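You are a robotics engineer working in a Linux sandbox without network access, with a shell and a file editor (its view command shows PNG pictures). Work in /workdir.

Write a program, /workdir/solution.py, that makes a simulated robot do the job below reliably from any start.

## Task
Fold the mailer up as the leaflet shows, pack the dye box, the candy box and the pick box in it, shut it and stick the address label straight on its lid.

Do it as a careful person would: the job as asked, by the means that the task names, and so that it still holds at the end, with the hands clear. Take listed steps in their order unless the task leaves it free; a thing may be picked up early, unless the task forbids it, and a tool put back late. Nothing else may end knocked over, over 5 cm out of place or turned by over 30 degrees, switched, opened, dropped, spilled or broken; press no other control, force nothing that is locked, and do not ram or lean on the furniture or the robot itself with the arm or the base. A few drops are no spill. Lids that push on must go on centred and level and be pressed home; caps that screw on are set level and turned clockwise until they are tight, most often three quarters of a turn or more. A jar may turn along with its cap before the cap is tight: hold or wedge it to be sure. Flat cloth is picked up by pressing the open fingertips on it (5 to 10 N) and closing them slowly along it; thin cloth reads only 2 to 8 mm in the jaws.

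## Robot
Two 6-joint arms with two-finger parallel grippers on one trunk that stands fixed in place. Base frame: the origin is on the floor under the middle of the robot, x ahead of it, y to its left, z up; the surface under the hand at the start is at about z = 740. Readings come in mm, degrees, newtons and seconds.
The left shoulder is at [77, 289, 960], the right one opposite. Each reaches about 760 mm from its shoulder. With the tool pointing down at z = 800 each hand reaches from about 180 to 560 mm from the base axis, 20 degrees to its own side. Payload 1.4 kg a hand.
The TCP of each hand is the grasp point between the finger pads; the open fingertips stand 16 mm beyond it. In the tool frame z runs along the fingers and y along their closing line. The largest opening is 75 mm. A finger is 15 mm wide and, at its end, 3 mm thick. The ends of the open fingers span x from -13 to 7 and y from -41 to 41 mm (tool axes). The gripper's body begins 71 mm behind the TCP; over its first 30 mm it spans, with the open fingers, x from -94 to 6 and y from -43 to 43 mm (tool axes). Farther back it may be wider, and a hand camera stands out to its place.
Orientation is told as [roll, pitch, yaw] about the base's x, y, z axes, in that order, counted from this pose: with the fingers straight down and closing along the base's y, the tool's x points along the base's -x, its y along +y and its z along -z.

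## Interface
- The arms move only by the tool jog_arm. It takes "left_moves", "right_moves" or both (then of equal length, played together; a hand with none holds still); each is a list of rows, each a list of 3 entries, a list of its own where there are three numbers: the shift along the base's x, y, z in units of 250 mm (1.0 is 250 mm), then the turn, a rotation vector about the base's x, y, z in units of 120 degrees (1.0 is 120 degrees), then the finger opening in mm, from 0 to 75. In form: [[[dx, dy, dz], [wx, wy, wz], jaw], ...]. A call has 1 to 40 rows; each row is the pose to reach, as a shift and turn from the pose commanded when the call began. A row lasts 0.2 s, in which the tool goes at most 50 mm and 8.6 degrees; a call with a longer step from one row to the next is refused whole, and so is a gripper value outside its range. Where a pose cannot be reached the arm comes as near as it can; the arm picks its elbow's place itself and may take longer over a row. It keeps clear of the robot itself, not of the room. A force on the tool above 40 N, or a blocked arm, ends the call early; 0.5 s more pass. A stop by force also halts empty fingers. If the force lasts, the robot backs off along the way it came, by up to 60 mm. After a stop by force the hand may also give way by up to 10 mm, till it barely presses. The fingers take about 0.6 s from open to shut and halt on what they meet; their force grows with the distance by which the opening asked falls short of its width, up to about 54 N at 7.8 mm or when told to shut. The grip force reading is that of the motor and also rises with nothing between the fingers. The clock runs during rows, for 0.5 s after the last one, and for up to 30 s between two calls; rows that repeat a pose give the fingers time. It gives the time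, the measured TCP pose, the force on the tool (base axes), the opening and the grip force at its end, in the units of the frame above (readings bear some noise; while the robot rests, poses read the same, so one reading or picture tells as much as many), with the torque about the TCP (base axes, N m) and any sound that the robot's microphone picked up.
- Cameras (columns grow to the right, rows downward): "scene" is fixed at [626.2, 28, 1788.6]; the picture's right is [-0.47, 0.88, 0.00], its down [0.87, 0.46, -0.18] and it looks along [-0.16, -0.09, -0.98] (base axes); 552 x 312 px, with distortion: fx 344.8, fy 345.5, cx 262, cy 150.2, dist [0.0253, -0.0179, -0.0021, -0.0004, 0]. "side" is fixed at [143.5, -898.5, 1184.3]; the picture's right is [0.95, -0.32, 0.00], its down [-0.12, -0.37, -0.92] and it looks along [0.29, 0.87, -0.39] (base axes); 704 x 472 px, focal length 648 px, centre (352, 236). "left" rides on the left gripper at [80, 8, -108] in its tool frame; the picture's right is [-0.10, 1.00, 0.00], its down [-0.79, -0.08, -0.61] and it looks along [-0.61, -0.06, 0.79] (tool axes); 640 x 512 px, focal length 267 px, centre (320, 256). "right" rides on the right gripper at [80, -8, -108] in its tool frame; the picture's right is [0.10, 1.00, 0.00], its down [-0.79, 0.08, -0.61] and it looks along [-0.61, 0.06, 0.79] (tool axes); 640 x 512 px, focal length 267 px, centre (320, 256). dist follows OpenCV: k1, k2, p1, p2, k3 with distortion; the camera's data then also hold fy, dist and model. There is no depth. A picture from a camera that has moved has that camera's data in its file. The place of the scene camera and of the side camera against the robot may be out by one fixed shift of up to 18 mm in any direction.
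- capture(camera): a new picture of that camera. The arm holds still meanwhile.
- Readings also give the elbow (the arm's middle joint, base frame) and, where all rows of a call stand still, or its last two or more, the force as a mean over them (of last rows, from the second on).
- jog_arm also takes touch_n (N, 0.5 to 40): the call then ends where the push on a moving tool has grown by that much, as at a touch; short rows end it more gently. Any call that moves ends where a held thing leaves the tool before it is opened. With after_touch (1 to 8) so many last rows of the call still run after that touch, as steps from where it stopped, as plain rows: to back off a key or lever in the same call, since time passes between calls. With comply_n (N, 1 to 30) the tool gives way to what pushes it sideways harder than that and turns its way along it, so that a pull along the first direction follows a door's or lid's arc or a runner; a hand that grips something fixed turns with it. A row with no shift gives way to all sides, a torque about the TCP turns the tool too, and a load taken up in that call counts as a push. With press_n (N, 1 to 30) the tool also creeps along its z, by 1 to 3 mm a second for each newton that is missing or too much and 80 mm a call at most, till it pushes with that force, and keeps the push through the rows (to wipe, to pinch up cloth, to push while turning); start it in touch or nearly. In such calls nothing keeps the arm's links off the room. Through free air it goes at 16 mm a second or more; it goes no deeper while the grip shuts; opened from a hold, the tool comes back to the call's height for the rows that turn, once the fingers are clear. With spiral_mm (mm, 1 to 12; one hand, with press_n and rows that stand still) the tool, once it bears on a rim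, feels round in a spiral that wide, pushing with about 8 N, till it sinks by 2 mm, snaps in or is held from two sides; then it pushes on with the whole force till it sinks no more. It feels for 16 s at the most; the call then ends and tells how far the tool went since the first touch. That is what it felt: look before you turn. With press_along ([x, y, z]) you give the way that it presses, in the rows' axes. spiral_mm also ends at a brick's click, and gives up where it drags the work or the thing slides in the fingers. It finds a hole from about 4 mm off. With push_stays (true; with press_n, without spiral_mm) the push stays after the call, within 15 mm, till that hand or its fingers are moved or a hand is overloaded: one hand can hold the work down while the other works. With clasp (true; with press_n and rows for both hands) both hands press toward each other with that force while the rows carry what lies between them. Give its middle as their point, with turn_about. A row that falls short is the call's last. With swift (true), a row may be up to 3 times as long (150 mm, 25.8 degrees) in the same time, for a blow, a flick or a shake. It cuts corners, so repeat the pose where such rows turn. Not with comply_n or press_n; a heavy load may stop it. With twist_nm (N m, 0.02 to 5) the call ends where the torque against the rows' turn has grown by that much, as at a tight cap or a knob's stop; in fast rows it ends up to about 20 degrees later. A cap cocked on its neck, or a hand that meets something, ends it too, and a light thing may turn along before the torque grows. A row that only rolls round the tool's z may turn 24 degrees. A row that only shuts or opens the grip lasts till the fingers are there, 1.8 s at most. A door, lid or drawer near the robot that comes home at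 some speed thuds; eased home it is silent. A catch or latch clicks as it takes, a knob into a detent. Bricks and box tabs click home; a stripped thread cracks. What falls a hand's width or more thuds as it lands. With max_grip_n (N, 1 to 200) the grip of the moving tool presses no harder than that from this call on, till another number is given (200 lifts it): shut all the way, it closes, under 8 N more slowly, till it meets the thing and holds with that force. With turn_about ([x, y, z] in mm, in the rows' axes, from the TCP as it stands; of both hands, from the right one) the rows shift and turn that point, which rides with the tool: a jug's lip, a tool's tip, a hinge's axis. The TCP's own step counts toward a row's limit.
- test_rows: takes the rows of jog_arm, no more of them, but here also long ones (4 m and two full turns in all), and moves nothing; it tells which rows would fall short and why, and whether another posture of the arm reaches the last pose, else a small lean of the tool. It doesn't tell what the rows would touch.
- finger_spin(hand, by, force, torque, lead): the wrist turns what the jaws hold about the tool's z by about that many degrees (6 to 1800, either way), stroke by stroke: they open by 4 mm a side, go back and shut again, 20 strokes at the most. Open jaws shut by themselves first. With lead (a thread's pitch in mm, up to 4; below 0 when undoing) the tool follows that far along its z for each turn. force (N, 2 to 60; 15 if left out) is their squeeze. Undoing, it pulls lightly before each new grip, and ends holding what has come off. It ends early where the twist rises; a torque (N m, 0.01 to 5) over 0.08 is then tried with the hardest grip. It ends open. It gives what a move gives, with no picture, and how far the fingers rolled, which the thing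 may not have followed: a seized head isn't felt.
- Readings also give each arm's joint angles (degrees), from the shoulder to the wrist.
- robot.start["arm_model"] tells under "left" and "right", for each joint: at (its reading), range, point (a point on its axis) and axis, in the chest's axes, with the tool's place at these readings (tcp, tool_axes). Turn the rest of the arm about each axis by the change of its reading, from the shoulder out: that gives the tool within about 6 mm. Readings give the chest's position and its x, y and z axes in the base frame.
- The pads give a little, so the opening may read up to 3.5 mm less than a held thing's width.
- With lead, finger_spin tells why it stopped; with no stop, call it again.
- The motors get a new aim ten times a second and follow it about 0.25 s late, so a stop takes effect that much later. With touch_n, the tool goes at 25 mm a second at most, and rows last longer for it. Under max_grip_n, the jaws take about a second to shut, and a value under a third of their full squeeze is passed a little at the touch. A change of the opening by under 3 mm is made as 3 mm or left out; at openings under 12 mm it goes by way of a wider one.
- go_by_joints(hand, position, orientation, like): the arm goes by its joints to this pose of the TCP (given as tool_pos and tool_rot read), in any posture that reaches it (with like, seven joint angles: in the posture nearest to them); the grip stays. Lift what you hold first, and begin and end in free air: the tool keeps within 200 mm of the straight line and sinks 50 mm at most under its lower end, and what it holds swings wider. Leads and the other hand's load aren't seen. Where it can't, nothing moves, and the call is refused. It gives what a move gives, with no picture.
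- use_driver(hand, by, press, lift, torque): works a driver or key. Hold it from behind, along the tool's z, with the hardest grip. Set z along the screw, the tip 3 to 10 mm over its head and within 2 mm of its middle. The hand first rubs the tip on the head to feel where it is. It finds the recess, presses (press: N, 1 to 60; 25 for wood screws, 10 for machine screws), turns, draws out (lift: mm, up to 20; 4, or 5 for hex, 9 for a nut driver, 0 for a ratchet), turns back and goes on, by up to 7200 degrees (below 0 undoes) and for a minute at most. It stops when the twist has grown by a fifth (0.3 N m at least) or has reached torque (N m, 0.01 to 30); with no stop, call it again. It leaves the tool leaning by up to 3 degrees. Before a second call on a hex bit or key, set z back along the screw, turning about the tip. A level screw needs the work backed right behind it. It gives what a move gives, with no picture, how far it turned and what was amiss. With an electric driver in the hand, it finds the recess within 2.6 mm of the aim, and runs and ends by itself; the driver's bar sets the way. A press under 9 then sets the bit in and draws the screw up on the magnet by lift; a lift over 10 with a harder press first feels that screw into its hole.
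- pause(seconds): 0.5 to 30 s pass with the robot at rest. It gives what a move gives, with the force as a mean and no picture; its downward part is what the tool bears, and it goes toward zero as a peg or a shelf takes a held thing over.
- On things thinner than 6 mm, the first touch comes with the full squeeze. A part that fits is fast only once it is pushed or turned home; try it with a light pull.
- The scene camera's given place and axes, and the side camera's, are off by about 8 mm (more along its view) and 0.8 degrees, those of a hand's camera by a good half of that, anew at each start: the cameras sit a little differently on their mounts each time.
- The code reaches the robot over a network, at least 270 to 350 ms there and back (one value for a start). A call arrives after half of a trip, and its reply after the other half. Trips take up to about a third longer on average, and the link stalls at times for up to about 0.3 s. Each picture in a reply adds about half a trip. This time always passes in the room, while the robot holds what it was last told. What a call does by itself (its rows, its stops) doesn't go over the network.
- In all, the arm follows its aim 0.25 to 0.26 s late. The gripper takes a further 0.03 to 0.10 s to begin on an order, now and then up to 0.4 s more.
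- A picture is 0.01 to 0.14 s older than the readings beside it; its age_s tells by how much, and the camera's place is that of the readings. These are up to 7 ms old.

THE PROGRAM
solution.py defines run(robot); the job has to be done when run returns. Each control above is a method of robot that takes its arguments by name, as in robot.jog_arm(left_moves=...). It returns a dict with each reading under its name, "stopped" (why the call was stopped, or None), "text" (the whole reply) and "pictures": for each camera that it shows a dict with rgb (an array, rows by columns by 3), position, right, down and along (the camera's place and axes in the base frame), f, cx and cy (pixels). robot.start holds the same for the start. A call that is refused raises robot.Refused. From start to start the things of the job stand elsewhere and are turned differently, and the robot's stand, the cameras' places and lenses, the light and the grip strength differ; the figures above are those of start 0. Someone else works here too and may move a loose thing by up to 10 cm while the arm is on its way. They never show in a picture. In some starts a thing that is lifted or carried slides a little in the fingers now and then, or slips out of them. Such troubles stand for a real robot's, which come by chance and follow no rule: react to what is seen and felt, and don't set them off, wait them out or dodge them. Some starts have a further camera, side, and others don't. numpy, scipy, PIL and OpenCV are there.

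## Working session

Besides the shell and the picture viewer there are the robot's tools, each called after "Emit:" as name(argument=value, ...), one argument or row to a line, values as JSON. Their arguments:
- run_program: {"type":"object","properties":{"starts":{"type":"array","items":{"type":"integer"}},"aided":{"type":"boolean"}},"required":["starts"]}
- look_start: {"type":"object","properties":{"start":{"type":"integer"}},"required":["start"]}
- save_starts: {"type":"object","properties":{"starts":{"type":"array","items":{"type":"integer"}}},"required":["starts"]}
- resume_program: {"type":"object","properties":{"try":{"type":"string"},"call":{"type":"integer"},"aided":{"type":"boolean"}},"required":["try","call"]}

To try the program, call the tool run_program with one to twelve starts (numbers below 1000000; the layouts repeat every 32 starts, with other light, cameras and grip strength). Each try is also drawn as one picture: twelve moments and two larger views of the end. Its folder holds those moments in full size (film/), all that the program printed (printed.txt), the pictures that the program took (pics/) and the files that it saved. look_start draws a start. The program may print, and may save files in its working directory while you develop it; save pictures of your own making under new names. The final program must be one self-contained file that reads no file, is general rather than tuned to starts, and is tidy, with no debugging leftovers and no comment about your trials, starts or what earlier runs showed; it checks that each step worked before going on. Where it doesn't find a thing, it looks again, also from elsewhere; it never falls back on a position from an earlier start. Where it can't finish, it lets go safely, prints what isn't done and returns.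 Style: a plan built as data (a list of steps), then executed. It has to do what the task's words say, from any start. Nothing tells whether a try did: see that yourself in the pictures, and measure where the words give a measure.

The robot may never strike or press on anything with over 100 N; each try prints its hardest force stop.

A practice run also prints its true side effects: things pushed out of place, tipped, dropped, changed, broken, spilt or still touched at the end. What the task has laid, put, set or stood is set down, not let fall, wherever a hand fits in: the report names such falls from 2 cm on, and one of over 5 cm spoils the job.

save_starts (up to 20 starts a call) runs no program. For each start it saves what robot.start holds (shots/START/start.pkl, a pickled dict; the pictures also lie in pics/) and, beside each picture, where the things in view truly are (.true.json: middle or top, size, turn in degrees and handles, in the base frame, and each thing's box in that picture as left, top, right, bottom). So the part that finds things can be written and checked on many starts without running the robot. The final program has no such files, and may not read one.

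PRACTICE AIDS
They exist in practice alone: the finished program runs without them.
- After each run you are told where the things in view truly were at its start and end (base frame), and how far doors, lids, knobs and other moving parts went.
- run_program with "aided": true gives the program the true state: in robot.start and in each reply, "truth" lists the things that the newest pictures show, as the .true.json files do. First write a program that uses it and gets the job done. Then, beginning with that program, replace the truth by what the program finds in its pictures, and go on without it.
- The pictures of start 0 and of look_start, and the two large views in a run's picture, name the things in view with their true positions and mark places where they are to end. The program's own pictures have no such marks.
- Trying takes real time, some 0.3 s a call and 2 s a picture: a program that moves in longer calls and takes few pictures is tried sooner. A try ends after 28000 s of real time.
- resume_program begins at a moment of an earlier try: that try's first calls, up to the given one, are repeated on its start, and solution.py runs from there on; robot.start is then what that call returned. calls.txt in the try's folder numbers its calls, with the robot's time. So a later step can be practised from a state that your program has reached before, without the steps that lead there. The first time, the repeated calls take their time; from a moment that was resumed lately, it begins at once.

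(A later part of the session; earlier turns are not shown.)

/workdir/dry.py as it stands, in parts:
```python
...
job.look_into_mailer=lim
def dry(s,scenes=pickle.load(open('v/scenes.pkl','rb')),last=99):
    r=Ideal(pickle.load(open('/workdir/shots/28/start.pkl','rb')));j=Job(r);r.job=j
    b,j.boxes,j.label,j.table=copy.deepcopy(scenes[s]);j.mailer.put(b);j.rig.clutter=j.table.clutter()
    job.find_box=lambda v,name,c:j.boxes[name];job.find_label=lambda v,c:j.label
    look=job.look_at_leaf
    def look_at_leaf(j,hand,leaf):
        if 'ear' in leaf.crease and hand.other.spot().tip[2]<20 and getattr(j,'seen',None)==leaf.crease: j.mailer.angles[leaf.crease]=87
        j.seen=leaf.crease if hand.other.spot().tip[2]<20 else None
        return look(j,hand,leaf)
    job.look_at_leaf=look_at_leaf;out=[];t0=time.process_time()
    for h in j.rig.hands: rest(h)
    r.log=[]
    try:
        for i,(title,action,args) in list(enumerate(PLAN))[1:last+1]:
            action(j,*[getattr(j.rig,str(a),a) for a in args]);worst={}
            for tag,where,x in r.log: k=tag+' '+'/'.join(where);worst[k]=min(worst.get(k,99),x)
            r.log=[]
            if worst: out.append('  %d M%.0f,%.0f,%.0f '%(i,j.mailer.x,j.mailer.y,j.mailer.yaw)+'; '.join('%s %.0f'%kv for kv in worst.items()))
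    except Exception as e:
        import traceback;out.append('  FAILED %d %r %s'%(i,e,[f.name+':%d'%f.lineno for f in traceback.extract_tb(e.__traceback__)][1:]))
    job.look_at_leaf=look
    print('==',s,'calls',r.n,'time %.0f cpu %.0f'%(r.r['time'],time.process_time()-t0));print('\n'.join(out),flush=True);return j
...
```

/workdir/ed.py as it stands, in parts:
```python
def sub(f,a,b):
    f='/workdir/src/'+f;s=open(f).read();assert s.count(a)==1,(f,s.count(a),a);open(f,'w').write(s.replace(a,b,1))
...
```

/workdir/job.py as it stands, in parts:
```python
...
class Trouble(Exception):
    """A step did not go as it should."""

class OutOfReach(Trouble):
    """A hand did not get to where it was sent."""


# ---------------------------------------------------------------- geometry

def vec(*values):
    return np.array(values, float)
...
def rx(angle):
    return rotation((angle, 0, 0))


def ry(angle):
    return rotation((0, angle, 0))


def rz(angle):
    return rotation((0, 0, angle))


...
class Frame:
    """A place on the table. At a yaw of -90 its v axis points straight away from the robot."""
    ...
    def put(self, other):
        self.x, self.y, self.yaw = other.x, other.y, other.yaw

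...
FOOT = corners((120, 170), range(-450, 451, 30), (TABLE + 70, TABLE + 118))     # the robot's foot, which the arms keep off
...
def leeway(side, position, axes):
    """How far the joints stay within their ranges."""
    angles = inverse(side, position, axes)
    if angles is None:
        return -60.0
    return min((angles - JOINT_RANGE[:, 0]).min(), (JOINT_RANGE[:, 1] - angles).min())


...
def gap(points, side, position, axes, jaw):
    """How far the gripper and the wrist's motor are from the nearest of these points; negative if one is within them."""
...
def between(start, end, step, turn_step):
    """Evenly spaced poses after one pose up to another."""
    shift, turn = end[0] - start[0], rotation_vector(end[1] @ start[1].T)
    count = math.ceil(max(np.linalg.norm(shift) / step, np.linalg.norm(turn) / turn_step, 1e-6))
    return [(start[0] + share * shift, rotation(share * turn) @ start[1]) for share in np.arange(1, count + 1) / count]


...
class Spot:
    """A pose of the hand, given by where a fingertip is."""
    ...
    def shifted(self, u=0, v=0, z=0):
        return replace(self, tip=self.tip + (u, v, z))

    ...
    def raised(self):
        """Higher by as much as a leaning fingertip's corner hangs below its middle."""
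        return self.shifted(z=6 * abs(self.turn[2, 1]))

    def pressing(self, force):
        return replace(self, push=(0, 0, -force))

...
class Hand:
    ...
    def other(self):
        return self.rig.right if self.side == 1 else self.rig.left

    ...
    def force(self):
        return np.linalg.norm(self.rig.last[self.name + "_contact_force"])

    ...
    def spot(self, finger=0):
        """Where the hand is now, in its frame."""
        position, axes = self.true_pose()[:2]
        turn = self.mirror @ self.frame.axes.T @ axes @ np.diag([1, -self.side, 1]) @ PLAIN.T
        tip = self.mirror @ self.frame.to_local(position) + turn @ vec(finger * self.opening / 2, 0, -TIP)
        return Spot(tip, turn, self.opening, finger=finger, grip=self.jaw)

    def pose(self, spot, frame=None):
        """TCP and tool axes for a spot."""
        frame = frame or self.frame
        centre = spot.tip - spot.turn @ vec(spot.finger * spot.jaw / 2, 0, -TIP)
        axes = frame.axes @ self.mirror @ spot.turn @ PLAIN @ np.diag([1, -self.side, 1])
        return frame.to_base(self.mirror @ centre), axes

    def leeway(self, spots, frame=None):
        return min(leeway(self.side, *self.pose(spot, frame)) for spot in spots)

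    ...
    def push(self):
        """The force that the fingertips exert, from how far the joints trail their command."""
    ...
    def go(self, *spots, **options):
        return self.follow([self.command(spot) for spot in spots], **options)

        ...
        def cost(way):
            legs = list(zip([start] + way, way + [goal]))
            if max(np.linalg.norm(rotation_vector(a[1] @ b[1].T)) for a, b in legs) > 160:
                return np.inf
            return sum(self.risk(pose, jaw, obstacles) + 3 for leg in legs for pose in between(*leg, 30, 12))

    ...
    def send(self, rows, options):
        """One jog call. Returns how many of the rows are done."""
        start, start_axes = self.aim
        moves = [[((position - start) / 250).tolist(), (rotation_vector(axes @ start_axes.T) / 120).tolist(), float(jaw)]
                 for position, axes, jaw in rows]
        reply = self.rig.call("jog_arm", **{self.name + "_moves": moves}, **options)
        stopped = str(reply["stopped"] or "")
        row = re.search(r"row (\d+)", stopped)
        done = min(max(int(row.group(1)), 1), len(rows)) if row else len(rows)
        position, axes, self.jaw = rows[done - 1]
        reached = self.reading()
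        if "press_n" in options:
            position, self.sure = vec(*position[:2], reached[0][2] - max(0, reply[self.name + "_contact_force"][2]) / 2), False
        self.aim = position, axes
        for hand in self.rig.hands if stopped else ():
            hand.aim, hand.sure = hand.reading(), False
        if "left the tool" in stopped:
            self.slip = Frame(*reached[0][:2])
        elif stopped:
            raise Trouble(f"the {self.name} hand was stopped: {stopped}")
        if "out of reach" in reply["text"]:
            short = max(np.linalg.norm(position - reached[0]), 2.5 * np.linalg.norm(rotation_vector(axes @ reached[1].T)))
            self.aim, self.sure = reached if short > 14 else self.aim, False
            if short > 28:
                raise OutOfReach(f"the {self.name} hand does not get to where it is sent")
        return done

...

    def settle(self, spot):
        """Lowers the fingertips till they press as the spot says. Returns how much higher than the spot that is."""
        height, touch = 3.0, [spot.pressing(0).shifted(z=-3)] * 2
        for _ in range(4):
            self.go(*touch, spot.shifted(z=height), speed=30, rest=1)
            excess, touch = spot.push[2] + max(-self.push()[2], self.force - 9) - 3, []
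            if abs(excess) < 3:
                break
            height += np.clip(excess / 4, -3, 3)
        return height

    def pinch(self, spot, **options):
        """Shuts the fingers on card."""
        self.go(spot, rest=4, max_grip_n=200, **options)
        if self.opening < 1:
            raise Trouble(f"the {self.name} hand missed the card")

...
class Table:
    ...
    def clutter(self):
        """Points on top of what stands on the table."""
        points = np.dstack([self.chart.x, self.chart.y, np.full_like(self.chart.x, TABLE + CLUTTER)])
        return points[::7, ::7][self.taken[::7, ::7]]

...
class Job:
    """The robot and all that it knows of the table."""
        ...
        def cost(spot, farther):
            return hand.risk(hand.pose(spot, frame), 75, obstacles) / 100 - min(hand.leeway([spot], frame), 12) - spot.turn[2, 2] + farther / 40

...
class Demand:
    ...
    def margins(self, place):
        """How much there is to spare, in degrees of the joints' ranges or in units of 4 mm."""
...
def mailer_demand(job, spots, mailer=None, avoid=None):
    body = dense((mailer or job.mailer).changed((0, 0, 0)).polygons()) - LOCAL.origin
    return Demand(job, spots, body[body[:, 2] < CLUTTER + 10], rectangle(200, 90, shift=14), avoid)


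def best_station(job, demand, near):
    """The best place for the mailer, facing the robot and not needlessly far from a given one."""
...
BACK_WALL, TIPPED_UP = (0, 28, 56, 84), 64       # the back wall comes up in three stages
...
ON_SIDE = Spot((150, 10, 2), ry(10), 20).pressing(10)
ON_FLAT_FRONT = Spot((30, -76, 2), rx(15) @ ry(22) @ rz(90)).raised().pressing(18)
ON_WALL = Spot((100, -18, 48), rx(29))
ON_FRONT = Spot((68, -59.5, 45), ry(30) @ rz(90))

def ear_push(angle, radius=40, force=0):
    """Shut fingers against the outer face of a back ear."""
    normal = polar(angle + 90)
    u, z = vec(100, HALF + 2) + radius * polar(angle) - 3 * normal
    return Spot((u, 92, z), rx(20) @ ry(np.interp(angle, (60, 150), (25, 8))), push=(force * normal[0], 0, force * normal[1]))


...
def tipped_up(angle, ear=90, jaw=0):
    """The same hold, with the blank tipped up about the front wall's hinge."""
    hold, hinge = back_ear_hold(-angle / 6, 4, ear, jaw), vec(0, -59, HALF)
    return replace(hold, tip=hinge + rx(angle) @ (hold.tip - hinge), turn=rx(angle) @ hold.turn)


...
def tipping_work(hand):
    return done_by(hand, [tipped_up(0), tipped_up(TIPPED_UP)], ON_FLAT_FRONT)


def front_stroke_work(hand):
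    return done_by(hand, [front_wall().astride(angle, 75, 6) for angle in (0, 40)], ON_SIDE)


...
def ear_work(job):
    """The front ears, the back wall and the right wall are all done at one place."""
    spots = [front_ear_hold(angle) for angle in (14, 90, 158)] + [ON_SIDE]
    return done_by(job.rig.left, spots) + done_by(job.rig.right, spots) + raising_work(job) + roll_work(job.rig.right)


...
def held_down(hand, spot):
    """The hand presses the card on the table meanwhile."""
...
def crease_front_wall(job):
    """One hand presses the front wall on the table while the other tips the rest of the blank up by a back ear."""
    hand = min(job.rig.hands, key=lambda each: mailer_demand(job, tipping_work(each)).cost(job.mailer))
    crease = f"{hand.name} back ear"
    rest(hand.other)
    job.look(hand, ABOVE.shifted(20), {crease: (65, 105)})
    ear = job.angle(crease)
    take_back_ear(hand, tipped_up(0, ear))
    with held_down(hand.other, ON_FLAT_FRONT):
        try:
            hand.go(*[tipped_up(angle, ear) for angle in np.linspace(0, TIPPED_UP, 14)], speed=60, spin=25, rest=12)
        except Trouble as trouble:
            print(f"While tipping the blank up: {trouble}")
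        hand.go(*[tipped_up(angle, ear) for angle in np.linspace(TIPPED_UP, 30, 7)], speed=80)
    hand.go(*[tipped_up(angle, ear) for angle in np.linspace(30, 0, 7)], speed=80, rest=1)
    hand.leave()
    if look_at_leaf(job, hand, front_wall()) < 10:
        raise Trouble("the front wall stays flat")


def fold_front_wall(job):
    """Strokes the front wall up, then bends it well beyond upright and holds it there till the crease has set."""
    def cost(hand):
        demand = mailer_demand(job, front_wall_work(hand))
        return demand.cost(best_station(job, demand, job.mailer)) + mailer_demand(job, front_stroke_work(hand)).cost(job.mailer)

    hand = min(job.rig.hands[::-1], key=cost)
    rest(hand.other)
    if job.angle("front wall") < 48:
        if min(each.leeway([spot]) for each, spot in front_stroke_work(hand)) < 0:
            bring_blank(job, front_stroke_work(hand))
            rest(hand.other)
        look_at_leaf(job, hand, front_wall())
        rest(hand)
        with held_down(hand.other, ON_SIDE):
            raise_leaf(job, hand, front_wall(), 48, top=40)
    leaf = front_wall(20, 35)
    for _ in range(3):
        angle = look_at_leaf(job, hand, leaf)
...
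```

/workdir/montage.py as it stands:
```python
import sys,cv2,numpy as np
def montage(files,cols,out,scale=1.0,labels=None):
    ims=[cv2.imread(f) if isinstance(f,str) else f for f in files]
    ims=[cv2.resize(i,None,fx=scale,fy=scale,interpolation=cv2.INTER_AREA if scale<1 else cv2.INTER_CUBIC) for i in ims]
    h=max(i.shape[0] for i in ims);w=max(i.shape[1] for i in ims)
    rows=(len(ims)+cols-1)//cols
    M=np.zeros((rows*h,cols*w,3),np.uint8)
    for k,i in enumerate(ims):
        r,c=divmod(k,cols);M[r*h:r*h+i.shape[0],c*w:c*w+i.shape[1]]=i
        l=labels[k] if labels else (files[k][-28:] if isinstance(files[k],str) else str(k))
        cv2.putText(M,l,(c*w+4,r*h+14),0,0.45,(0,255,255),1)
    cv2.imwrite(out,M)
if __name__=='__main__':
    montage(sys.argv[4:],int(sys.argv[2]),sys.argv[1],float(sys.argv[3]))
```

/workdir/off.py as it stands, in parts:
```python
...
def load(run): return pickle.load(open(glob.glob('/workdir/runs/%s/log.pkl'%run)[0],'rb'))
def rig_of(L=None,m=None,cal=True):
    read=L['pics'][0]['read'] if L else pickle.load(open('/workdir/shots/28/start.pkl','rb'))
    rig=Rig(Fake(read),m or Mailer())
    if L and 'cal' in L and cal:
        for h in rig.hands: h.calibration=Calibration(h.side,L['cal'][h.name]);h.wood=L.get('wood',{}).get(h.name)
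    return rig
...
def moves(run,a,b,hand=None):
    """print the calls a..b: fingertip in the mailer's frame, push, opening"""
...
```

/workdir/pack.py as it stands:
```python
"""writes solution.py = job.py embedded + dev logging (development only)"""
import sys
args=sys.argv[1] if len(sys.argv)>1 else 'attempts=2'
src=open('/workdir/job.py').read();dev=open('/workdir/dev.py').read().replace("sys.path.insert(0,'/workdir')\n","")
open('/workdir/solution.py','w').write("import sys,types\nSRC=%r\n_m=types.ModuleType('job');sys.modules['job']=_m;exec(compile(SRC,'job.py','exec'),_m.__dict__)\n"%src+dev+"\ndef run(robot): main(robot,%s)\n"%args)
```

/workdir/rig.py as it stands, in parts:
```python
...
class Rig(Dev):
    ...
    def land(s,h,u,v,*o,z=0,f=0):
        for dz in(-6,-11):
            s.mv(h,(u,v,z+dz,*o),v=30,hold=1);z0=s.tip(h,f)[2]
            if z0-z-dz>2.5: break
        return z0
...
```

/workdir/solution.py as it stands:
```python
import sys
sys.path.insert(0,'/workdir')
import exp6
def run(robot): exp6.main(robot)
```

```bash
cd /workdir; sed -n 2052,2066p job.py; grep -n "class OutOfReach" -B2 -A3 src/*.py; python3 - <<'E'
from ed import *
sub('a_geometry.py','''class OutOfReach(Trouble):
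    """A hand did not get to where it was sent."""
''','''class OutOfReach(Trouble):
    """A hand did not get to where it was sent."""


class Stopped(Trouble):
    """A hand was stopped on its way, as by too much force."""
''')
sub('b_arm.py','''raise Trouble(f"the {self.name} hand was stopped: {stopped}")''','''raise Stopped(f"the {self.name} hand was stopped: {stopped}")''')
between('b_arm.py','    def settle(self, spot):','    def pinch(','''    def land(self, spot):
        """Sets the fingertips down and has them press, less deep if they meet too much force. Returns how high above the spot."""
        for height in (3, 6, 9):
            with suppress(Stopped):
                self.go(*[spot.pressing(0).shifted(z=height - 6)] * 2, spot.shifted(z=height), speed=30, rest=1)
                return height
        raise Trouble(f"the {self.name} hand meets something on its way down")

    def settle(self, spot):
        """Lowers the fingertips till they press as the spot says. Returns how much higher than the spot that is."""
        height = self.land(spot)
        for attempt in range(4):
            if attempt:
                self.go(spot.shifted(z=height), speed=30, rest=1)
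            excess = spot.push[2] + max(-self.push()[2], self.force - 9) - 3
            if abs(excess) < 3:
                break
            height += np.clip(excess / 4, -3, 3)
        return height

''')
sub('h_fold.py','''ON_FLAT_FRONT = Spot((30, -76, 2), rx(15) @ ry(22) @ rz(90)).raised().pressing(18)
''','')
sub('h_fold.py','''def ear_push(angle''','''def on_flat_front(lean=15):
    """Shut fingers on the flat front wall, leaning away from where the rest of the blank comes up."""
    return Spot((30, -66 - lean / 1.5, 2), rx(lean) @ ry(22) @ rz(90)).raised().pressing(18)


def ear_push(angle''')
sub('h_fold.py','tipped_up(TIPPED_UP)], ON_FLAT_FRONT)','tipped_up(TIPPED_UP)], on_flat_front())')
sub('i_fold.py','''    with held_down(hand.other, ON_FLAT_FRONT):
''','''    to_foot = gap(FOOT, hand.other.side, *hand.other.pose(on_flat_front()), 0)
    with held_down(hand.other, on_flat_front(np.interp(to_foot, (12, 28), (9, 15)))):
''')
sub('i_fold.py','''        if min(each.leeway([spot]) for each, spot in front_stroke_work(hand)) < 0:
''','''        reach, *_, to_foot = mailer_demand(job, front_stroke_work(hand)).margins(job.mailer)
        if reach < 0 or to_foot < 1.5:
''')
E
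python3 build.py; cat > m29.py <<'E'
from off import *
scenes=pickle.load(open('v/scenes.pkl','rb'))
class R:
    class Refused(Exception): pass
    start=pickle.load(open('/workdir/shots/28/start.pkl','rb'))
def slab(j,work,place): return round(mailer_demand(j,work).margins(place)[6]*4)
for s in map(int,sys.argv[1:]):
    j=Job(R());b,j.boxes,j.label,j.table=copy.deepcopy(scenes[s]);j.mailer.put(b);j.rig.clutter=j.table.clutter()
    j.boxes={}
    for h in j.rig.hands:
        for w in (front_stroke_work,front_wall_work):
            d=mailer_demand(j,w(h));g=best_station(j,d,Frame(335,84,-86));print(s,h.name,w.__name__,round(g.x),round(g.y),round(g.yaw),d.margins(g),d.cost(g),d.cost(Frame(335,84,-86)))
    for place in (Frame(331,22,-90),Frame(337,40,-91)):
        print([slab(j,[w],place) for w in ear_work(j)])
E
python3 m29.py 29
```

```text
        return Demand(job, work, outline, outline, near).cost(frame) + 6 * (3 - np.trace(spot.turn)) - 30 * (spot.tip[2] < BOX_HEIGHT)

    spot = min((Spot(tip, rx(lean) @ rz(yaw), 20 * (yaw == 0)).raised() for tip in [(0, 0, BOX_HEIGHT + 1), behind][:1 + from_behind]
                for yaw in (0, 45, -45, 90, -90) for lean in range(-30, 41 + abs(yaw) // 6, 5)), key=effort)
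    with hand.working_in(frame):
        hand.travel(spot.shifted(z=70))
        hand.go(spot.shifted(z=14), rest=1)
        if spot.tip[2] > BOX_HEIGHT:
            spot = spot.pressing(7).shifted(z=hand.settle(spot.pressing(7)))
        hand.go(spot, spot.shifted(*shift), speed=40, rest=1)
        hand.go(spot.pressing(0).shifted(*shift).shifted(z=70), speed=80)
    job.boxes[name] = goal


def packing_demands(job, hand, name):
src/a_geometry.py-24-
src/a_geometry.py-25-
src/a_geometry.py:26:class OutOfReach(Trouble):
src/a_geometry.py-27-    """A hand did not get to where it was sent."""
src/a_geometry.py-28-
src/a_geometry.py-29-
29 left front_stroke_work 341 82 -90 [ 20.8  16.3   4.1 127.   37.   43.6   3.6] 34.3994140625 99.77591441590766
29 left front_wall_work 338 82 -82 [  9.7  25.8   3.2 127.   38.6  39.9   2.6] 51.517387091560906 84.49500737078536
29 right front_stroke_work 341 82 -90 [ 10.3  23.9   4.1 127.   37.   43.6   3.6] 34.3994140625 64.544990798365
29 right front_wall_work 344 120 -94 [ 11.9  32.3   3.2 127.   41.3  42.5   3.7] 41.30618241574031 7216.519371437045
[55, 117, 61, 59, 55, 117, 61, 59, 118, 46, 100, 25, 78, 7, 121, 13, 8, 8, 8, 7, 5, 3, 1, -1, -2, -4]
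[64, 124, 68, 68, 59, 121, 66, 62, 126, 54, 103, 28, 85, 14, 121, 12, 8, 9, 9, 8, 6, 5, 3, 2, 3, 0]
```

```bash
cd /workdir; timeout 250 python3 dry.py 29 2>&1 | tail -25 | cut -c1-250; python3 pack.py 'attempts=3,cap=3000'
```

```text
== 29 calls 609 time 1196 cpu 61
  1 M328,90,-90 slab l bring_blank/carry -7
  7 M331,22,-90 slab r stroke/settle 8
  14 M331,22,-90 slab r roll_wall/roll -2; slab r roll_wall/press_home 5
  15 M391,-30,-90 slab r fold_left_wall/take_wall -8; slab r take_wall/pinch -8; WRIST l fold_left_wall/grip 11; WRIST l fold_left_wall 9; slab r fold_left_wall/carry -5; card l rest/travel 5
  18 M391,-30,-90 WRIST r set_box_down/miss 14; WRIST r put_in_mailer/set_box_down 14; WRIST r set_box_down/grip 14
  20 M391,-30,-90 WRIST r held_by_front/take_wall 14; WRIST r take_wall/pinch 14
  23 M391,-30,-90 clutter r take_label -2
  24 M391,-30,-90 other r stick_label 13
```

Emit:
run_program(
  starts=[157,189,159,154],
  aided=true,
)

```text
start 157: the program ran to its end; ended at 1533 s after 694 calls; force stops 0; side effects: none; picture: runs/146_start157/film.png
truly, at the start (base frame, mm): mailer middle [331.0, -44.0, 741.0], turned -89.0 degrees; dye box middle [292.0, 270.0, 748.0], turned -143.0 degrees; mailer inside top [335.0, -44.0, 743.0], turned -89.0 degrees; candy box middle [452.0, 290.0, 748.0], turned 154.0 degrees; pick box middle [266.0, -345.0, 748.0], turned 47.0 degrees; address label middle [457.0, -257.0, 815.0], turned -96.0 degrees; mailer left outer wall middle [327.0, 94.0, 741.0], turned to -0.0 degrees (shut 90.0, open 0.0); mailer left wall top middle [326.0, 133.0, 741.0], turned to 0.0 degrees (shut 90.0, open 0.0); mailer left inner wall middle [325.0, 170.0, 741.0], turned to 0.0 degrees (shut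 90.0, open 0.0); mailer left front ear middle [235.0, 80.0, 741.0], turned to -0.0 degrees (shut 90.0, open 0.0); mailer left back ear middle [420.0, 85.0, 741.0], turned to 0.0 degrees (shut 90.0, open 0.0); mailer right outer wall middle [334.0, -183.0, 741.0], turned to -0.0 degrees (shut 90.0, open 0.0); mailer right front ear middle [241.0, -173.0, 741.0], turned to -0.0 degrees (shut 90.0, open 0.0); mailer right wall top middle [335.0, -221.0, 741.0], turned to 0.0 degrees (shut 90.0, open 0.0); mailer front wall middle [237.0, -47.0, 741.0], turned to 0.0 degrees (shut 90.0, open 0.0); mailer right inner wall middle [336.0, -259.0, 741.0], turned to 0.0 degrees (shut 90.0, open 0.0)
truly, at the end (base frame, mm): mailer middle [392.0, -26.0, 741.0], turned -91.0 degrees; address label middle [385.0, -29.0, 811.0], turned -89.0 degrees; fresh egg middle [290.0, 406.0, 772.0], turned -90.0 degrees; fresh egg middle [218.0, 406.0, 772.0], turned -90.0 degrees; fresh egg middle [290.0, 468.0, 772.0], turned -90.0 degrees; cooker lid middle [437.0, 478.0, 778.0], turned -88.0 degrees; fresh egg middle [218.0, 468.0, 772.0], turned -90.0 degrees; label feeder middle [492.0, -260.0, 777.0], turned -96.0 degrees; pulp tray middle [254.0, 468.0, 749.0], turned -90.0 degrees; mailer right wall top middle [390.0, -126.0, 812.0], turned to 80.4 degrees (shut 90.0, open 0.0); fresh egg middle [290.0, 530.0, 772.0], turned -90.0 degrees; mailer right outer wall middle [390.0, -129.0, 777.0], turned to 89.7 degrees (shut 90.0, open 0.0); mailer right inner wall middle [390.0, -122.0, 778.0], turned to 99.0 degrees (shut 90.0, open 0.0); mailer right lid wing middle [391.0, -118.0, 783.0], turned to 89.2 degrees (shut 90.0, open 0.0); mailer left wall top middle [393.0, 75.0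, 812.0], turned to 82.5 degrees (shut 90.0, open 0.0); water beaker middle [332.0, 588.0, 773.0], turned -90.0 degrees
truly, parts that move: mailer left outer wall turns from 90 (shut) to 0 (open) degrees: -0 at the start, -1.4 to 90.3 on the way, 89.7 at the end; mailer left wall top turns from 90 (shut) to 0 (open) degrees: 0 at the start, -0.5 to 98.1 on the way, 82.5 at the end; mailer left inner wall turns from 90 (shut) to 0 (open) degrees: 0 at the start, 0 to 107.4 on the way, 96.9 at the end; mailer left front ear turns from 90 (shut) to 0 (open) degrees: -0 at the start, -44.7 to 157.1 on the way, 89.5 at the end; mailer left back ear turns from 90 (shut) to 0 (open) degrees: 0 at the start, 0 to 158.3 on the way, 89.5 at the end; mailer right outer wall turns from 90 (shut) to 0 (open) degrees: -0 at the start, -2.2 to 90.3 on the way, 89.7 at the end; mailer right front ear turns from 90 (shut) to 0 (open) degrees: -0 at the start, -44.7 to 157.3 on the way, 89.5 at the end; mailer right wall top turns from 90 (shut) to 0 (open) degrees: 0 at the start, -1.3 to 97.5 on the way, 80.4 at the end
0:n51 1:n155 2:n216 3:n230    look 50 n 246 share 0.89 LBE 94/87
   look 51 n 250 share 0.88 LBE 93/87
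4:n250 5:n263    look 54 n 266 share 0.86 RBE 93/88
6:n284    look 61 n 328 share 0.53 FW 65/64
7:n345 8:n362 9:n379 10:n386 11:n397 12:n408 13:n410 14:n424 15:n460    look 78 n 474 share 0.52 
16:n483    look 84 n 497 share 0.54 
17:n506 18:n530 19:n552 20:n574 21:n603 22:n628 23:n640 24:n659    find_label_over p112 (([1.1, -4.0], 4.5), 'true', (([3.1, -6.9], 2.0), 811.0))
25:n692
end M 386,-23,-91 d-6,3,0 ROW=90 RFE=90 RWT=80 RIW=99 FW=89 RBE=90 LIW=97 LWT=82 LOW=90 LBE=90 BW=91 LFE=90 L=91 LLW=89 RLW=89 TF=88 real 2283

start 189: the program ran to its end; ended at 936 s after 468 calls; force stops 6, the hardest at 53 N; side effects: pk box left front ear is still touched; pk box left back ear is still touched; picture: runs/146_start189/film.png
truly, at the start (base frame, mm): mailer middle [331.0, -44.0, 741.0], turned -89.0 degrees; dye box middle [292.0, 270.0, 748.0], turned -143.0 degrees; mailer inside top [335.0, -44.0, 743.0], turned -89.0 degrees; candy box middle [452.0, 290.0, 748.0], turned 154.0 degrees; pick box middle [266.0, -345.0, 748.0], turned 47.0 degrees; address label middle [457.0, -257.0, 815.0], turned -96.0 degrees; mailer right wall top middle [335.0, -221.0, 741.0], turned to 0.0 degrees (shut 90.0, open 0.0); mailer right outer wall middle [334.0, -183.0, 741.0], turned to -0.0 degrees (shut 90.0, open 0.0); mailer right inner wall middle [336.0, -259.0, 741.0], turned to 0.0 degrees (shut 90.0, open 0.0); mailer right back ear middle [427.0, -168.0, 741.0], turned to 0.0 degrees (shut 90.0, open 0.0); mailer right front ear middle [241.0, -173.0, 741.0], turned to -0.0 degrees (shut 90.0, open 0.0); mailer left wall top middle [326.0, 133.0, 741.0], turned to 0.0 degrees (shut 90.0, open 0.0); mailer left inner wall middle [325.0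, 170.0, 741.0], turned to 0.0 degrees (shut 90.0, open 0.0); mailer left outer wall middle [327.0, 94.0, 741.0], turned to -0.0 degrees (shut 90.0, open 0.0); label feeder middle [492.0, -260.0, 777.0], turned -96.0 degrees; mailer left front ear middle [235.0, 80.0, 741.0], turned to -0.0 degrees (shut 90.0, open 0.0)
truly, at the end (base frame, mm): mailer middle [398.0, 17.0, 742.0], turned -91.0 degrees; dye box middle [566.0, 314.0, 748.0], turned 90.0 degrees; mailer inside top [402.0, 17.0, 744.0], turned -91.0 degrees; candy box middle [474.0, 313.0, 748.0], turned 88.0 degrees; pick box middle [350.0, -348.0, 748.0], turned -90.0 degrees; address label middle [457.0, -256.0, 815.0], turned -96.0 degrees; mailer left back ear middle [432.0, 116.0, 775.0], turned to 89.6 degrees (shut 90.0, open 0.0); mailer left front ear middle [365.0, 119.0, 777.0], turned to 88.6 degrees (shut 90.0, open 0.0); mailer left outer wall middle [401.0, 156.0, 742.0], turned to 0.5 degrees (shut 90.0, open 0.0); mailer left wall top middle [402.0, 194.0, 743.0], turned to 0.8 degrees (shut 90.0, open 0.0); mailer left lid wing middle [455.0, 134.0, 870.0], turned to 1.0 degrees (shut 90.0, open 0.0); mailer back wall middle [455.0, 16.0, 778.0], turned to 91.4 degrees (shut 90.0, open 0.0); mailer left inner wall middle [403.0, 230.0, 754.0], turned to 17.6 degrees (shut 90.0, open 0.0); mailer front wall middle [336.0, 19.0, 776.0], turned to 86.0 degrees (shut 90.0, open 0.0); mailer lid middle [452.0, 16.0, 870.0], turned to -0.0 degrees (shut 90.0, open 0.0); mailer right back ear middle [427.0, -85.0, 775.0], turned to 87.1 degrees (shut 90.0, open 0.0)
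truly, parts that move: mailer right wall top turns from 90 (shut) to 0 (open) degrees: 0 at the start, -0.5 to 2.6 on the way, 0.6 at the end; mailer right outer wall turns from 90 (shut) to 0 (open) degrees: -0 at the start, -0.3 to 4.3 on the way, 0.5 at the end; mailer right inner wall turns from 90 (shut) to 0 (open) degrees: 0 at the start, 0 to 43.8 on the way, 17.6 at the end; mailer right back ear turns from 90 (shut) to 0 (open) degrees: 0 at the start, 0 to 157.3 on the way, 87.1 at the end; mailer right front ear turns from 90 (shut) to 0 (open) degrees: -0 at the start, -43.6 to 157.4 on the way, 87.2 at the end; mailer left wall top turns from 90 (shut) to 0 (open) degrees: 0 at the start, -1.6 to 4.3 on the way, 0.8 at the end; mailer left inner wall turns from 90 (shut) to 0 (open) degrees: 0 at the start, 0 to 42.8 on the way, 17.6 at the end; mailer left outer wall turns from 90 (shut) to 0 (open) degrees: -0 at the start, -1 to 3.4 on the way, 0.5 at the end
0:n51 1:n165 2:n227 3:n241 4:n261 5:n274 6:n295 7:n340 8:n358 9:n375 10:n382 11:n393 12:n404 13:n406 While rolling the right wall: the right hand was stopped: stopped in row 3 (right hand): the force on the tool passed its limit at 53 N (the readings are from after the stop); the commanded pose is now the measured one
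While rolling the right wall: the right hand was stopped: stopped in row 3 (right hand): the force on the tool passed its limit at 50 N (the readings are from after the stop); the commanded pose is now the measured one
   look 72 n 429 share 0.49 ROW 3/nan RWT -3/nan RIW 16/nan
While rolling the right wall: the right hand was stopped: stopped in row 2 (right hand): the force on the tool passed its limit at 47 N (the readings are from after the stop); the commanded pose is now the measured one
While rolling the right wall: the right hand was stopped: stopped in row 3 (right hand): the force on the tool passed its limit at 53 N (the readings are from after the stop); the commanded pose is now the measured one
Could not roll the right wall: the right wall does not click home
   n 448 ['fold_right_wall:1893', 'roll_wall:1873']
Could not roll the right wall: the left hand was stopped: stopped in row 4 (left hand): the force on the tool passed its limit at 41 N (the readings are from after the stop); the commanded pose is now the measured one
   n 455 ['fold_right_wall:1893', 'roll_wall:1863', '<lambda>:1893']
Could not roll the right wall: the left hand was stopped: stopped in row 4 (left hand): the force on the tool passed its limit at 43 N (the readings are from after the stop); the commanded pose is now the measured one
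   n 461 ['fold_right_wall:1893', 'roll_wall:1863', '<lambda>:1893']
FAILED 14 n 466 RuntimeError('step') []
end M 390,20,-91 d-8,3,-0 RIW=18 RBE=87 RFE=87 LIW=18 BW=91 LBE=90 LFE=89 FW=86 real 1349

start 159: the program ran to its end; ended at 1915 s after 924 calls; force stops 2, the hardest at 40 N; side effects: none; picture: runs/146_start159/film.png
truly, at the start (base frame, mm): mailer middle [339.0, -15.0, 741.0], turned -75.0 degrees; dye box middle [251.0, 311.0, 748.0], turned -152.0 degrees; mailer inside top [343.0, -14.0, 743.0], turned -75.0 degrees; candy box middle [364.0, 309.0, 748.0], turned 137.0 degrees; pick box middle [271.0, -282.0, 748.0], turned 162.0 degrees; address label middle [481.0, -283.0, 815.0], turned -83.0 degrees; mailer right front ear middle [282.0, -161.0, 741.0], turned to -0.0 degrees (shut 90.0, open 0.0); mailer right outer wall middle [374.0, -149.0, 741.0], turned to -0.0 degrees (shut 90.0, open 0.0); mailer front wall middle [248.0, -39.0, 741.0], turned to 0.0 degrees (shut 90.0, open 0.0); mailer right wall top middle [384.0, -186.0, 741.0], turned to 0.0 degrees (shut 90.0, open 0.0); mailer left wall top middle [294.0, 156.0, 741.0], turned to 0.0 degrees (shut 90.0, open 0.0); mailer left inner wall middle [284.0, 192.0, 741.0], turned to 0.0 degrees (shut 90.0, open 0.0); mailer left outer wall middle [303.0, 119.0, 741.0], turned to -0.0 degrees (shut 90.0, open 0.0); mailer right inner wall middle [394.0, -223.0, 741.0], turned to 0.0 degrees (shut 90.0, open 0.0); mailer right back ear middle [461.0, -114.0, 741.0], turned to 0.0 degrees (shut 90.0, open 0.0); mailer left back ear middle [396.0, 131.0, 741.0], turned to 0.0 degrees (shut 90.0, open 0.0)
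truly, at the end (base frame, mm): address label middle [375.0, -57.0, 811.0], turned -103.0 degrees; fresh egg middle [340.0, 407.0, 772.0], turned -90.0 degrees; fresh egg middle [268.0, 407.0, 772.0], turned -90.0 degrees; fresh egg middle [340.0, 469.0, 772.0], turned -90.0 degrees; fresh egg middle [268.0, 469.0, 772.0], turned -90.0 degrees; mailer right wall top middle [352.0, -151.0, 812.0], turned to 78.4 degrees (shut 90.0, open 0.0); pulp tray middle [304.0, 469.0, 749.0], turned -90.0 degrees; mailer right outer wall middle [351.0, -154.0, 777.0], turned to 89.7 degrees (shut 90.0, open 0.0); fresh egg middle [340.0, 531.0, 772.0], turned -90.0 degrees; mailer right lid wing middle [355.0, -144.0, 783.0], turned to 89.2 degrees (shut 90.0, open 0.0); mailer right inner wall middle [353.0, -147.0, 778.0], turned to 100.9 degrees (shut 90.0, open 0.0); label feeder middle [516.0, -279.0, 777.0], turned -83.0 degrees; fresh egg middle [268.0, 531.0, 772.0], turned -90.0 degrees; cooker lid middle [487.0, 478.0, 778.0], turned -88.0 degrees; water beaker middle [382.0, 588.0, 773.0], turned -90.0 degrees; mailer lid middle [381.0, -55.0, 809.0], turned to 91.2 degrees (shut 90.0, open 0.0)
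truly, parts that move: mailer right front ear turns from 90 (shut) to 0 (open) degrees: -0 at the start, -45.3 to 157.3 on the way, 89.5 at the end; mailer right outer wall turns from 90 (shut) to 0 (open) degrees: -0 at the start, -0.7 to 90.3 on the way, 89.7 at the end; mailer front wall turns from 90 (shut) to 0 (open) degrees: 0 at the start, 0 to 152.5 on the way, 89.3 at the end; mailer right wall top turns from 90 (shut) to 0 (open) degrees: 0 at the start, -1.1 to 82.4 on the way, 78.4 at the end; mailer left wall top turns from 90 (shut) to 0 (open) degrees: 0 at the start, -0.6 to 97.8 on the way, 82.4 at the end; mailer left inner wall turns from 90 (shut) to 0 (open) degrees: 0 at the start, 0 to 110.7 on the way, 96.9 at the end; mailer left outer wall turns from 90 (shut) to 0 (open) degrees: -0 at the start, -0.8 to 90.3 on the way, 89.7 at the end; mailer right inner wall turns from 90 (shut) to 0 (open) degrees: 0 at the start, 0 to 110.5 on the way, 100.9 at the end
Could not look round: the boxes and the label are not all to be found
   n 71 ['survey:1281']
Could not look round: the boxes and the label are not all to be found
   n 149 ['survey:1281']
0:n207 While stroking the right back ear: the right hand was stopped: stopped in row 4 (right hand): the force on the tool passed its limit at 40 N (the readings are from after the stop); the commanded pose is now the measured one
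1:n325 2:n346 3:n359 4:n421 5:n435 6:n456 7:n502 8:n520 9:n536 10:n543 11:n554 12:n565 13:n567 While rolling the right wall: the right hand was stopped: stopped in row 8 (right hand): the force on the tool passed its limit at 40 N (the readings are from after the stop); the commanded pose is now the measured one
14:n595 Could not roll the left wall: the right hand does not get to where it is sent
   n 601 ['fold_left_wall:1900', 'take_wall:1879', 'go:387']
15:n644    look 144 n 660 share 0.54 
   look 145 n 667 share 0.54 
16:n671    look 156 n 704 share 0.54 
   look 157 n 711 share 0.53 
17:n715    sits_well p163 ('pick box', -60.0)
   look 168 n 747 share 0.54 
18:n756    look 171 n 761 share 0.67 L -2/-1 RLW 48/35
19:n780 20:n802 21:n833    look 183 n 838 share 0.81 L -1/nan TF 89/83
22:n858 23:n870 24:n889    find_label_over p191 (([3.5, -3.1], 4.5), 'true', (([3.3, -4.3], 3.0), 811.0))
25:n922
end M 377,-53,-107 d-3,2,-1 RFE=90 ROW=90 FW=89 RWT=78 RIW=101 RBE=90 LLW=89 BW=91 LIW=97 LWT=82 LBE=90 LOW=90 LFE=90 L=91 TF=88 RLW=89 real 2894

start 154: the program ran to its end; ended at 1511 s after 698 calls; force stops 0; side effects: none; picture: runs/146_start154/film.png
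truly, at the start (base frame, mm): mailer middle [371.0, -60.0, 741.0], turned -111.0 degrees; dye box middle [516.0, 242.0, 748.0], turned -37.0 degrees; mailer inside top [375.0, -61.0, 743.0], turned -111.0 degrees; candy box middle [326.0, 183.0, 748.0], turned 8.0 degrees; pick box middle [283.0, -394.0, 748.0], turned 111.0 degrees; address label middle [616.0, -345.0, 815.0], turned -111.0 degrees; mailer left front ear middle [328.0, 91.0, 741.0], turned to -0.0 degrees (shut 90.0, open 0.0); mailer front wall middle [283.0, -27.0, 741.0], turned to 0.0 degrees (shut 90.0, open 0.0); mailer left outer wall middle [419.0, 70.0, 741.0], turned to -0.0 degrees (shut 90.0, open 0.0); mailer right outer wall middle [322.0, -190.0, 741.0], turned to -0.0 degrees (shut 90.0, open 0.0); mailer right front ear middle [240.0, -146.0, 741.0], turned to -0.0 degrees (shut 90.0, open 0.0); mailer right wall top middle [309.0, -226.0, 741.0], turned to 0.0 degrees (shut 90.0, open 0.0); mailer left wall top middle [433.0, 105.0, 741.0], turned to 0.0 degrees (shut 90.0, open 0.0); mailer right inner wall middle [295.0, -261.0, 741.0], turned to 0.0 degrees (shut 90.0, open 0.0); mailer right back ear middle [413.0, -211.0, 741.0], turned to 0.0 degrees (shut 90.0, open 0.0); mailer left inner wall middle [446.0, 141.0, 741.0], turned to 0.0 degrees (shut 90.0, open 0.0)
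truly, at the end (base frame, mm): address label middle [391.0, -63.0, 811.0], turned -93.0 degrees; fresh egg middle [318.0, 356.0, 772.0], turned -90.0 degrees; fresh egg middle [390.0, 356.0, 772.0], turned -90.0 degrees; fresh egg middle [318.0, 418.0, 772.0], turned -90.0 degrees; fresh egg middle [390.0, 418.0, 772.0], turned -90.0 degrees; pulp tray middle [354.0, 418.0, 749.0], turned -90.0 degrees; fresh egg middle [318.0, 480.0, 772.0], turned -90.0 degrees; mailer right wall top middle [392.0, -161.0, 812.0], turned to 75.2 degrees (shut 90.0, open 0.0); fresh egg middle [390.0, 480.0, 772.0], turned -90.0 degrees; mailer right outer wall middle [391.0, -165.0, 777.0], turned to 89.8 degrees (shut 90.0, open 0.0); mailer right inner wall middle [392.0, -158.0, 779.0], turned to 104.0 degrees (shut 90.0, open 0.0); mailer right lid wing middle [393.0, -154.0, 783.0], turned to 89.2 degrees (shut 90.0, open 0.0); cooker lid middle [537.0, 428.0, 778.0], turned -88.0 degrees; rack handle middle [307.0, 555.0, 762.0], turned -90.0 degrees; water beaker middle [432.0, 538.0, 773.0], turned -90.0 degrees; mailer lid middle [399.0, -61.0, 809.0], turned to 91.2 degrees (shut 90.0, open 0.0)
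truly, parts that move: mailer left front ear turns from 90 (shut) to 0 (open) degrees: -0 at the start, -45.3 to 157.1 on the way, 89.5 at the end; mailer front wall turns from 90 (shut) to 0 (open) degrees: 0 at the start, 0 to 152.6 on the way, 89.3 at the end; mailer left outer wall turns from 90 (shut) to 0 (open) degrees: -0 at the start, -0.3 to 90.2 on the way, 89.7 at the end; mailer right outer wall turns from 90 (shut) to 0 (open) degrees: -0 at the start, -0.1 to 90.4 on the way, 89.8 at the end; mailer right front ear turns from 90 (shut) to 0 (open) degrees: -0 at the start, -45.3 to 157.5 on the way, 89.6 at the end; mailer right wall top turns from 90 (shut) to 0 (open) degrees: 0 at the start, -0.8 to 80.6 on the way, 75.2 at the end; mailer left wall top turns from 90 (shut) to 0 (open) degrees: 0 at the start, -1.1 to 96.6 on the way, 81.3 at the end; mailer right inner wall turns from 90 (shut) to 0 (open) degrees: 0 at the start, 0 to 139.3 on the way, 104 at the end
0:n47 1:n153 2:n216 3:n243 4:n262 5:n276 6:n296 7:n341 8:n360 9:n377 10:n384 11:n395 12:n406 13:n408 14:n425 15:n456 16:n479    look 80 n 493 share 0.51 
17:n502 18:n526    look 90 n 536 share 0.53 L -0/0
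   look 91 n 538 share 0.55 L -0/0
19:n550 20:n574 21:n605    look 104 n 612 share 0.76 L -2/nan TF 89/83
22:n632 23:n644 24:n663    find_label_over p112 (([1.6, -8.4], 1.5), 'true', (([2.6, -7.8], 1.0), 811.0))
25:n696
end M 395,-61,-94 d-4,0,-0 ROW=90 RFE=90 RWT=75 RIW=104 RLW=89 RBE=90 FW=89 LFE=90 LOW=90 LWT=81 BW=91 LBE=90 LIW=98 LLW=90 L=91 TF=88 real 2308
```

```bash
cd /workdir; cp job.py solution.py; timeout 60 python3 - <<'E'
from off import *
moves('146_start189',404,434)
L=load('146_start189')
for m in L['moves']:
    if 408<=m['n']<=412: print(m['n'],m['read']['right_tool_pos'],m['read']['right_tool_rot'],m['read']['right_contact_force'])
E
tail -4 runs/146_start189/steps.txt; sed -n '/^def survey/,/^# ---/p' job.py | head -70
```

```text
404 835 swing:502  l tip [99.8 33.8 24.2] jaw 2.2 push [ -1.   8. -19.] F [-4.  1. 13.] r tip [369.9  -6.1 198.9] jaw 24.1 push [-0. -1.  2.] F [-2. -0. -1.]  
405 839 travel:417  l tip [99.7 35.3 23.6] jaw 2.2 push [ -0.   3. -11.] F [-5.  1. 14.] r tip [  63.5 -112.4  168.9] jaw 0.0 push [-0.  1.  0.] F [-0. -4. -1.]  
407 842 grip:423   
408 843 travel:417  r tip [ 132.6 -111.4  171. ] jaw 0.0 push [-2.  3. -6.] F [1. 3. 0.]  
410 846 travel:417  r tip [271.2 -37.8  77.8] jaw 0.0 push [-3. -3. -0.] F [-1.  0. -0.]  
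411 847 roll:1832  l tip [100.8  29.9  23.5] jaw 2.2 push [ -0.   2. -12.] F [-6.  1. 13.] r tip [272.8 -44.1  26.5] jaw 0.0 push [-5.  3. -4.] F [-2.  1.  1.]  
412 849 roll:1833  r tip [264.8 -42.8  15.5] jaw 0.0 push [-12.   4. -18.] F [-8. -9. 16.]  
413 850 roll:1834  l tip [100.9  32.8  24. ] jaw 2.2 push [0. 0. 0.] F [-1.  0.  1.] r tip [263.  -42.4  16.6] jaw 0.0 push [0. 0. 0.] F [-8. -8. 12.]  stopped in row 3 (right hand): the force
414 852 grip:423  r tip [259.4 -43.2  16.5] jaw 40.0 push [ 7. -1.  8.] F [ 0. -2.  6.]  
415 854 nudge:426  r tip [260.6 -41.9  79.5] jaw 40.0 push [13. -5. 18.] F [ 0. -1. -3.]  
416 855 anchor:519   
417 857 grip:423  l tip [98.1 42.2 21.2] jaw 2.2 push [ 1. -4. -2.] F [-5.  1. 13.]  
418 860 travel:417  r tip [ 128.3 -110.1  168.4] jaw 0.0 push [ 3. -3.  5.] F [-1. -3. -1.]  
420 864 travel:417  l tip [101.8  25.8  21.1] jaw 2.2 push [ 1. -7.  1.] F [-5.  0. 13.] r tip [269.7 -36.   77.4] jaw 0.0 push [-1. -4.  4.] F [-1.  0. -0.]  
421 865 roll:1832  r tip [273.2 -43.5  27. ] jaw 0.0 push [-6.  3. -5.] F [-2.  2.  1.]  
422 866 roll:1833  r tip [265.5 -40.7  19.5] jaw 0.0 push [-19.   7. -28.] F [-12. -17.  25.]  
423 868 roll:1834  l tip [101.4  27.8  22.1] jaw 2.2 push [0. 0. 0.] F [-0. -1.  1.] r tip [265.4 -40.4  21.8] jaw 0.0 push [0. 0. 0.] F [-8. -8. 14.]  stopped in row 3 (right hand): the force
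424 869 grip:423  r tip [262.6 -40.   20.4] jaw 40.0 push [ 8. -2.  9.] F [-1. -0.  2.]  
425 871 nudge:426  r tip [314.6 -51.6  82.5] jaw 40.0 push [11. -4. 15.] F [ 0. -0. -3.]  
426 872 anchor:519   
427 874 grip:423  l tip [99.7 34.1 21.7] jaw 2.2 push [  4. -19.  20.] F [ 4. -2. -1.]  
428 877 travel:417  l tip [99.5 35.4 20.1] jaw 2.2 push [  5. -29.  32.] F [-3. -0.  9.] r tip [ 127.3 -111.   167.9] jaw 0.0 push [ 3. -4.  6.] F [-1. -2. -2.]  
430 881 travel:417  l tip [91.7 23.9 20.5] jaw 2.2 push [  5. -30.  32.] F [-1. -0.  6.] r tip [ 154.1 -175.2  212.8] jaw 0.0 push [ 2. -2.  4.] F [1. 1. 1.]  
432 886 travel:417  l tip [100.5  26.4  19.3] jaw 2.2 push [  6. -37.  40.] F [-7.  4. 22.] r tip [267.  -36.1  77.6] jaw 0.0 push [ 2. -5.  7.] F [-2.  0. -1.]  
433 888 roll:1832  r tip [271.2 -45.4  26.8] jaw 0.0 push [-2.  2. -1.] F [-2.  1.  0.]  
434 889 roll:1833  l tip [100.3  27.8  20.1] jaw 2.2 push [  6. -38.  40.] F [-2. -0.  5.] r tip [263.  -42.7  22.3] jaw 0.0 push [-19.   7. -29.] F [-14. -20.  30.]  
408 [239.8, -97.9, 933.8] [1.4, -33.4, 0.0] [0.7, 3.0, 0.5]
410 [322.9, -259.1, 829.9] [26.1, -13.9, 0.2] [-1.3, 0.0, -0.5]
411 [314.6, -264.1, 772.8] [38.1, -11.7, 1.8] [-2.5, 1.3, 0.7]
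412 [315.5, -256.2, 761.3] [40.3, -13.5, 2.4] [-8.3, -9.0, 15.6]
10 raise_back_wall n382 t795 M 341,27,-91 d-7,3,-0 
11 raise_back_wall n393 t816 M 341,27,-92 d-7,2,0 BW=28
12 raise_back_wall n404 t835 M 348,29,-92 d-5,4,-1 RBE=90 BW=57
13 set_back_wall_upright n406 t839 M 358,26,-90 d-5,1,1 BW=86
def survey(job):
    """Finds the blank, calibrates the arms on it from all round, and finds the other things."""
    rig, views = job.rig, []
    for hand in rig.hands:
        rest(hand, 75)
        views += [job.picture(hand, looking_at(target, rx(back), 370).opened(75), HOME) for target, back in OVERVIEWS]
        rest(hand)
    middle = find_blank(views + [rig.shoot()])[0].to_base((0, 50, 0))
    centre = Frame(np.clip(middle[0], 370, 470), np.clip(middle[1], -120, 60))
    for hand in rig.hands:
        spots = [looking_at((50, 0, 0), rx(back) @ ry(out) @ rz(yaw), distance).opened(75) for yaw, out, back, distance in TOUR]
        views += [job.picture(hand, spot, centre) for spot in spots if hand.leeway([spot], centre) > 1]
        rest(hand)
    blank, score = find_blank(views)
    if score < 0.5:
        raise Trouble("the blank is not to be found")
    rig.calibrate(views, blank)
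    job.mailer.put(blank)
    for hand in rig.hands:
        own = [view for view in views if view.side == hand.side]
        hand.wood = wood_colour(own, blank)
        for view in own:
            view.wood = hand.wood
    chart = table_chart(job)
    for x in (550, 300, None):
        job.boxes, job.label = {name: find_box(views, name, chart) for name in BOXES}, find_label(views, chart)
        if job.label and all(job.boxes.values()):
            break
        if not x:
            raise Trouble("the boxes and the label are not all to be found")
        views += look_about(job, x)
    job.table = Table(views, blank, job.boxes, job.label)
    rig.clutter = job.table.clutter()


# ---------------------------------------------------------------- choosing places
```

```bash
cd /workdir; timeout 60 python3 - <<'E'
from off import *
moves('146_start159',595,604)
moves('146_start157',410,416)
E
sed -n '12,16p' runs/146_start159/steps.txt; sed -n '12,16p' runs/146_start157/steps.txt; sed -n '/^def look_about/,/^def survey/p' job.py
```

```text
595 1202 press_home:1854  l tip [96.4 44.2 21. ] jaw 2.1 push [ 2. -5.  3.] F [-2.  3. 13.] r tip [96.  26.  92.3] jaw 20.1 push [ 1. -2.  3.] F [ 0. -1. -3.]  
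596 1204 travel:417  r tip [  61.  -109.2  170.5] jaw 0.0 push [ 0. -1. -0.] F [0. 0. 1.]  
597 1205 anchor:519   
598 1207 travel:420  r tip [  59.8 -108.4  170.4] jaw 0.0 push [ 1. -1.  0.] F [-2. -4. -2.]  
600 1209 travel:417  r tip [ 99.4 -59.7 123. ] jaw 33.9 push [ 0.  1. -1.] F [-1. -3.  1.]  
601 1210 take_wall:1879  r tip [101.3 -58.1 120.3] jaw 33.9 push [0. 0. 0.] F [0. 1. 2.]  
603 1212 nudge:426  r tip [101.5 -56.9 119.3] jaw 33.9 push [ 1. -1.  3.] F [-2. -1. -0.]  
604 1214 grip:423  l tip [74.3 26.4 15.7] jaw 30.0 push [ -2. -24.  29.] F [-0. -0.  7.]  
411 896 grip:423  l tip [100.6  29.1  22.6] jaw 2.0 push [ -1.   5. -17.] F [-5.  1. 14.]  
412 898 travel:417  l tip [100.4  30.1  22.4] jaw 2.0 push [ -1.   2. -12.] F [-7.  2. 14.] r tip [ 132.4 -110.   171.4] jaw 0.0 push [-2.  3. -6.] F [0. 3. 1.]  
414 901 travel:417  r tip [269.5 -36.8  78. ] jaw 0.0 push [-2. -3.  1.] F [-1.  0.  0.]  
415 903 roll:1832  l tip [100.1  30.   22.5] jaw 2.0 push [-0. -0. -9.] F [-5.  0. 11.] r tip [272.  -43.4  27.4] jaw 0.0 push [-4.  2. -4.] F [-2.  1.  1.]  
416 904 roll:1833  r tip [267.  -40.7   9.9] jaw 0.0 push [-5.  2. -6.] F [-1.  0.  2.]  
11 raise_back_wall n554 t1120 M 372,25,-96 d-3,1,0 BW=26
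12 raise_back_wall n565 t1141 M 374,25,-96 d-2,1,-1 RBE=90 BW=57
13 set_back_wall_upright n567 t1144 M 383,23,-96 d-3,2,0 BW=86
14 fold_right_wall n595 t1202 M 384,37,-102 d-2,2,-1 LBE=98 LFE=98
15 fold_left_wall n644 t1294 M 379,-64,-104 d-13,-44,-16 ROW=90 FW=90 RWT=80 RIW=100 LBE=119 LFE=88 RLW=40
11 raise_back_wall n397 t869 M 334,29,-90 d-6,0,0 LBE=90 BW=28
12 raise_back_wall n408 t890 M 335,31,-90 d-6,3,-0 BW=57
13 set_back_wall_upright n410 t893 M 344,29,-89 d-6,2,1 BW=86
14 fold_right_wall n424 t928 M 346,29,-89 d-7,2,1 
15 fold_left_wall n460 t1002 M 390,-30,-90 d-3,-1,-2 ROW=90 RWT=80 RIW=100 BW=90
def look_about(job, x):
    """Pictures of the table on both sides of the mailer, so far ahead of the robot."""
    views = []
    for hand in job.rig.hands:
        views += [job.picture_of(hand, Frame(x, job.mailer.y + y * hand.side), 0, 300) for y in (200, 350)]
        rest(hand)
    return views


def survey(job):
```

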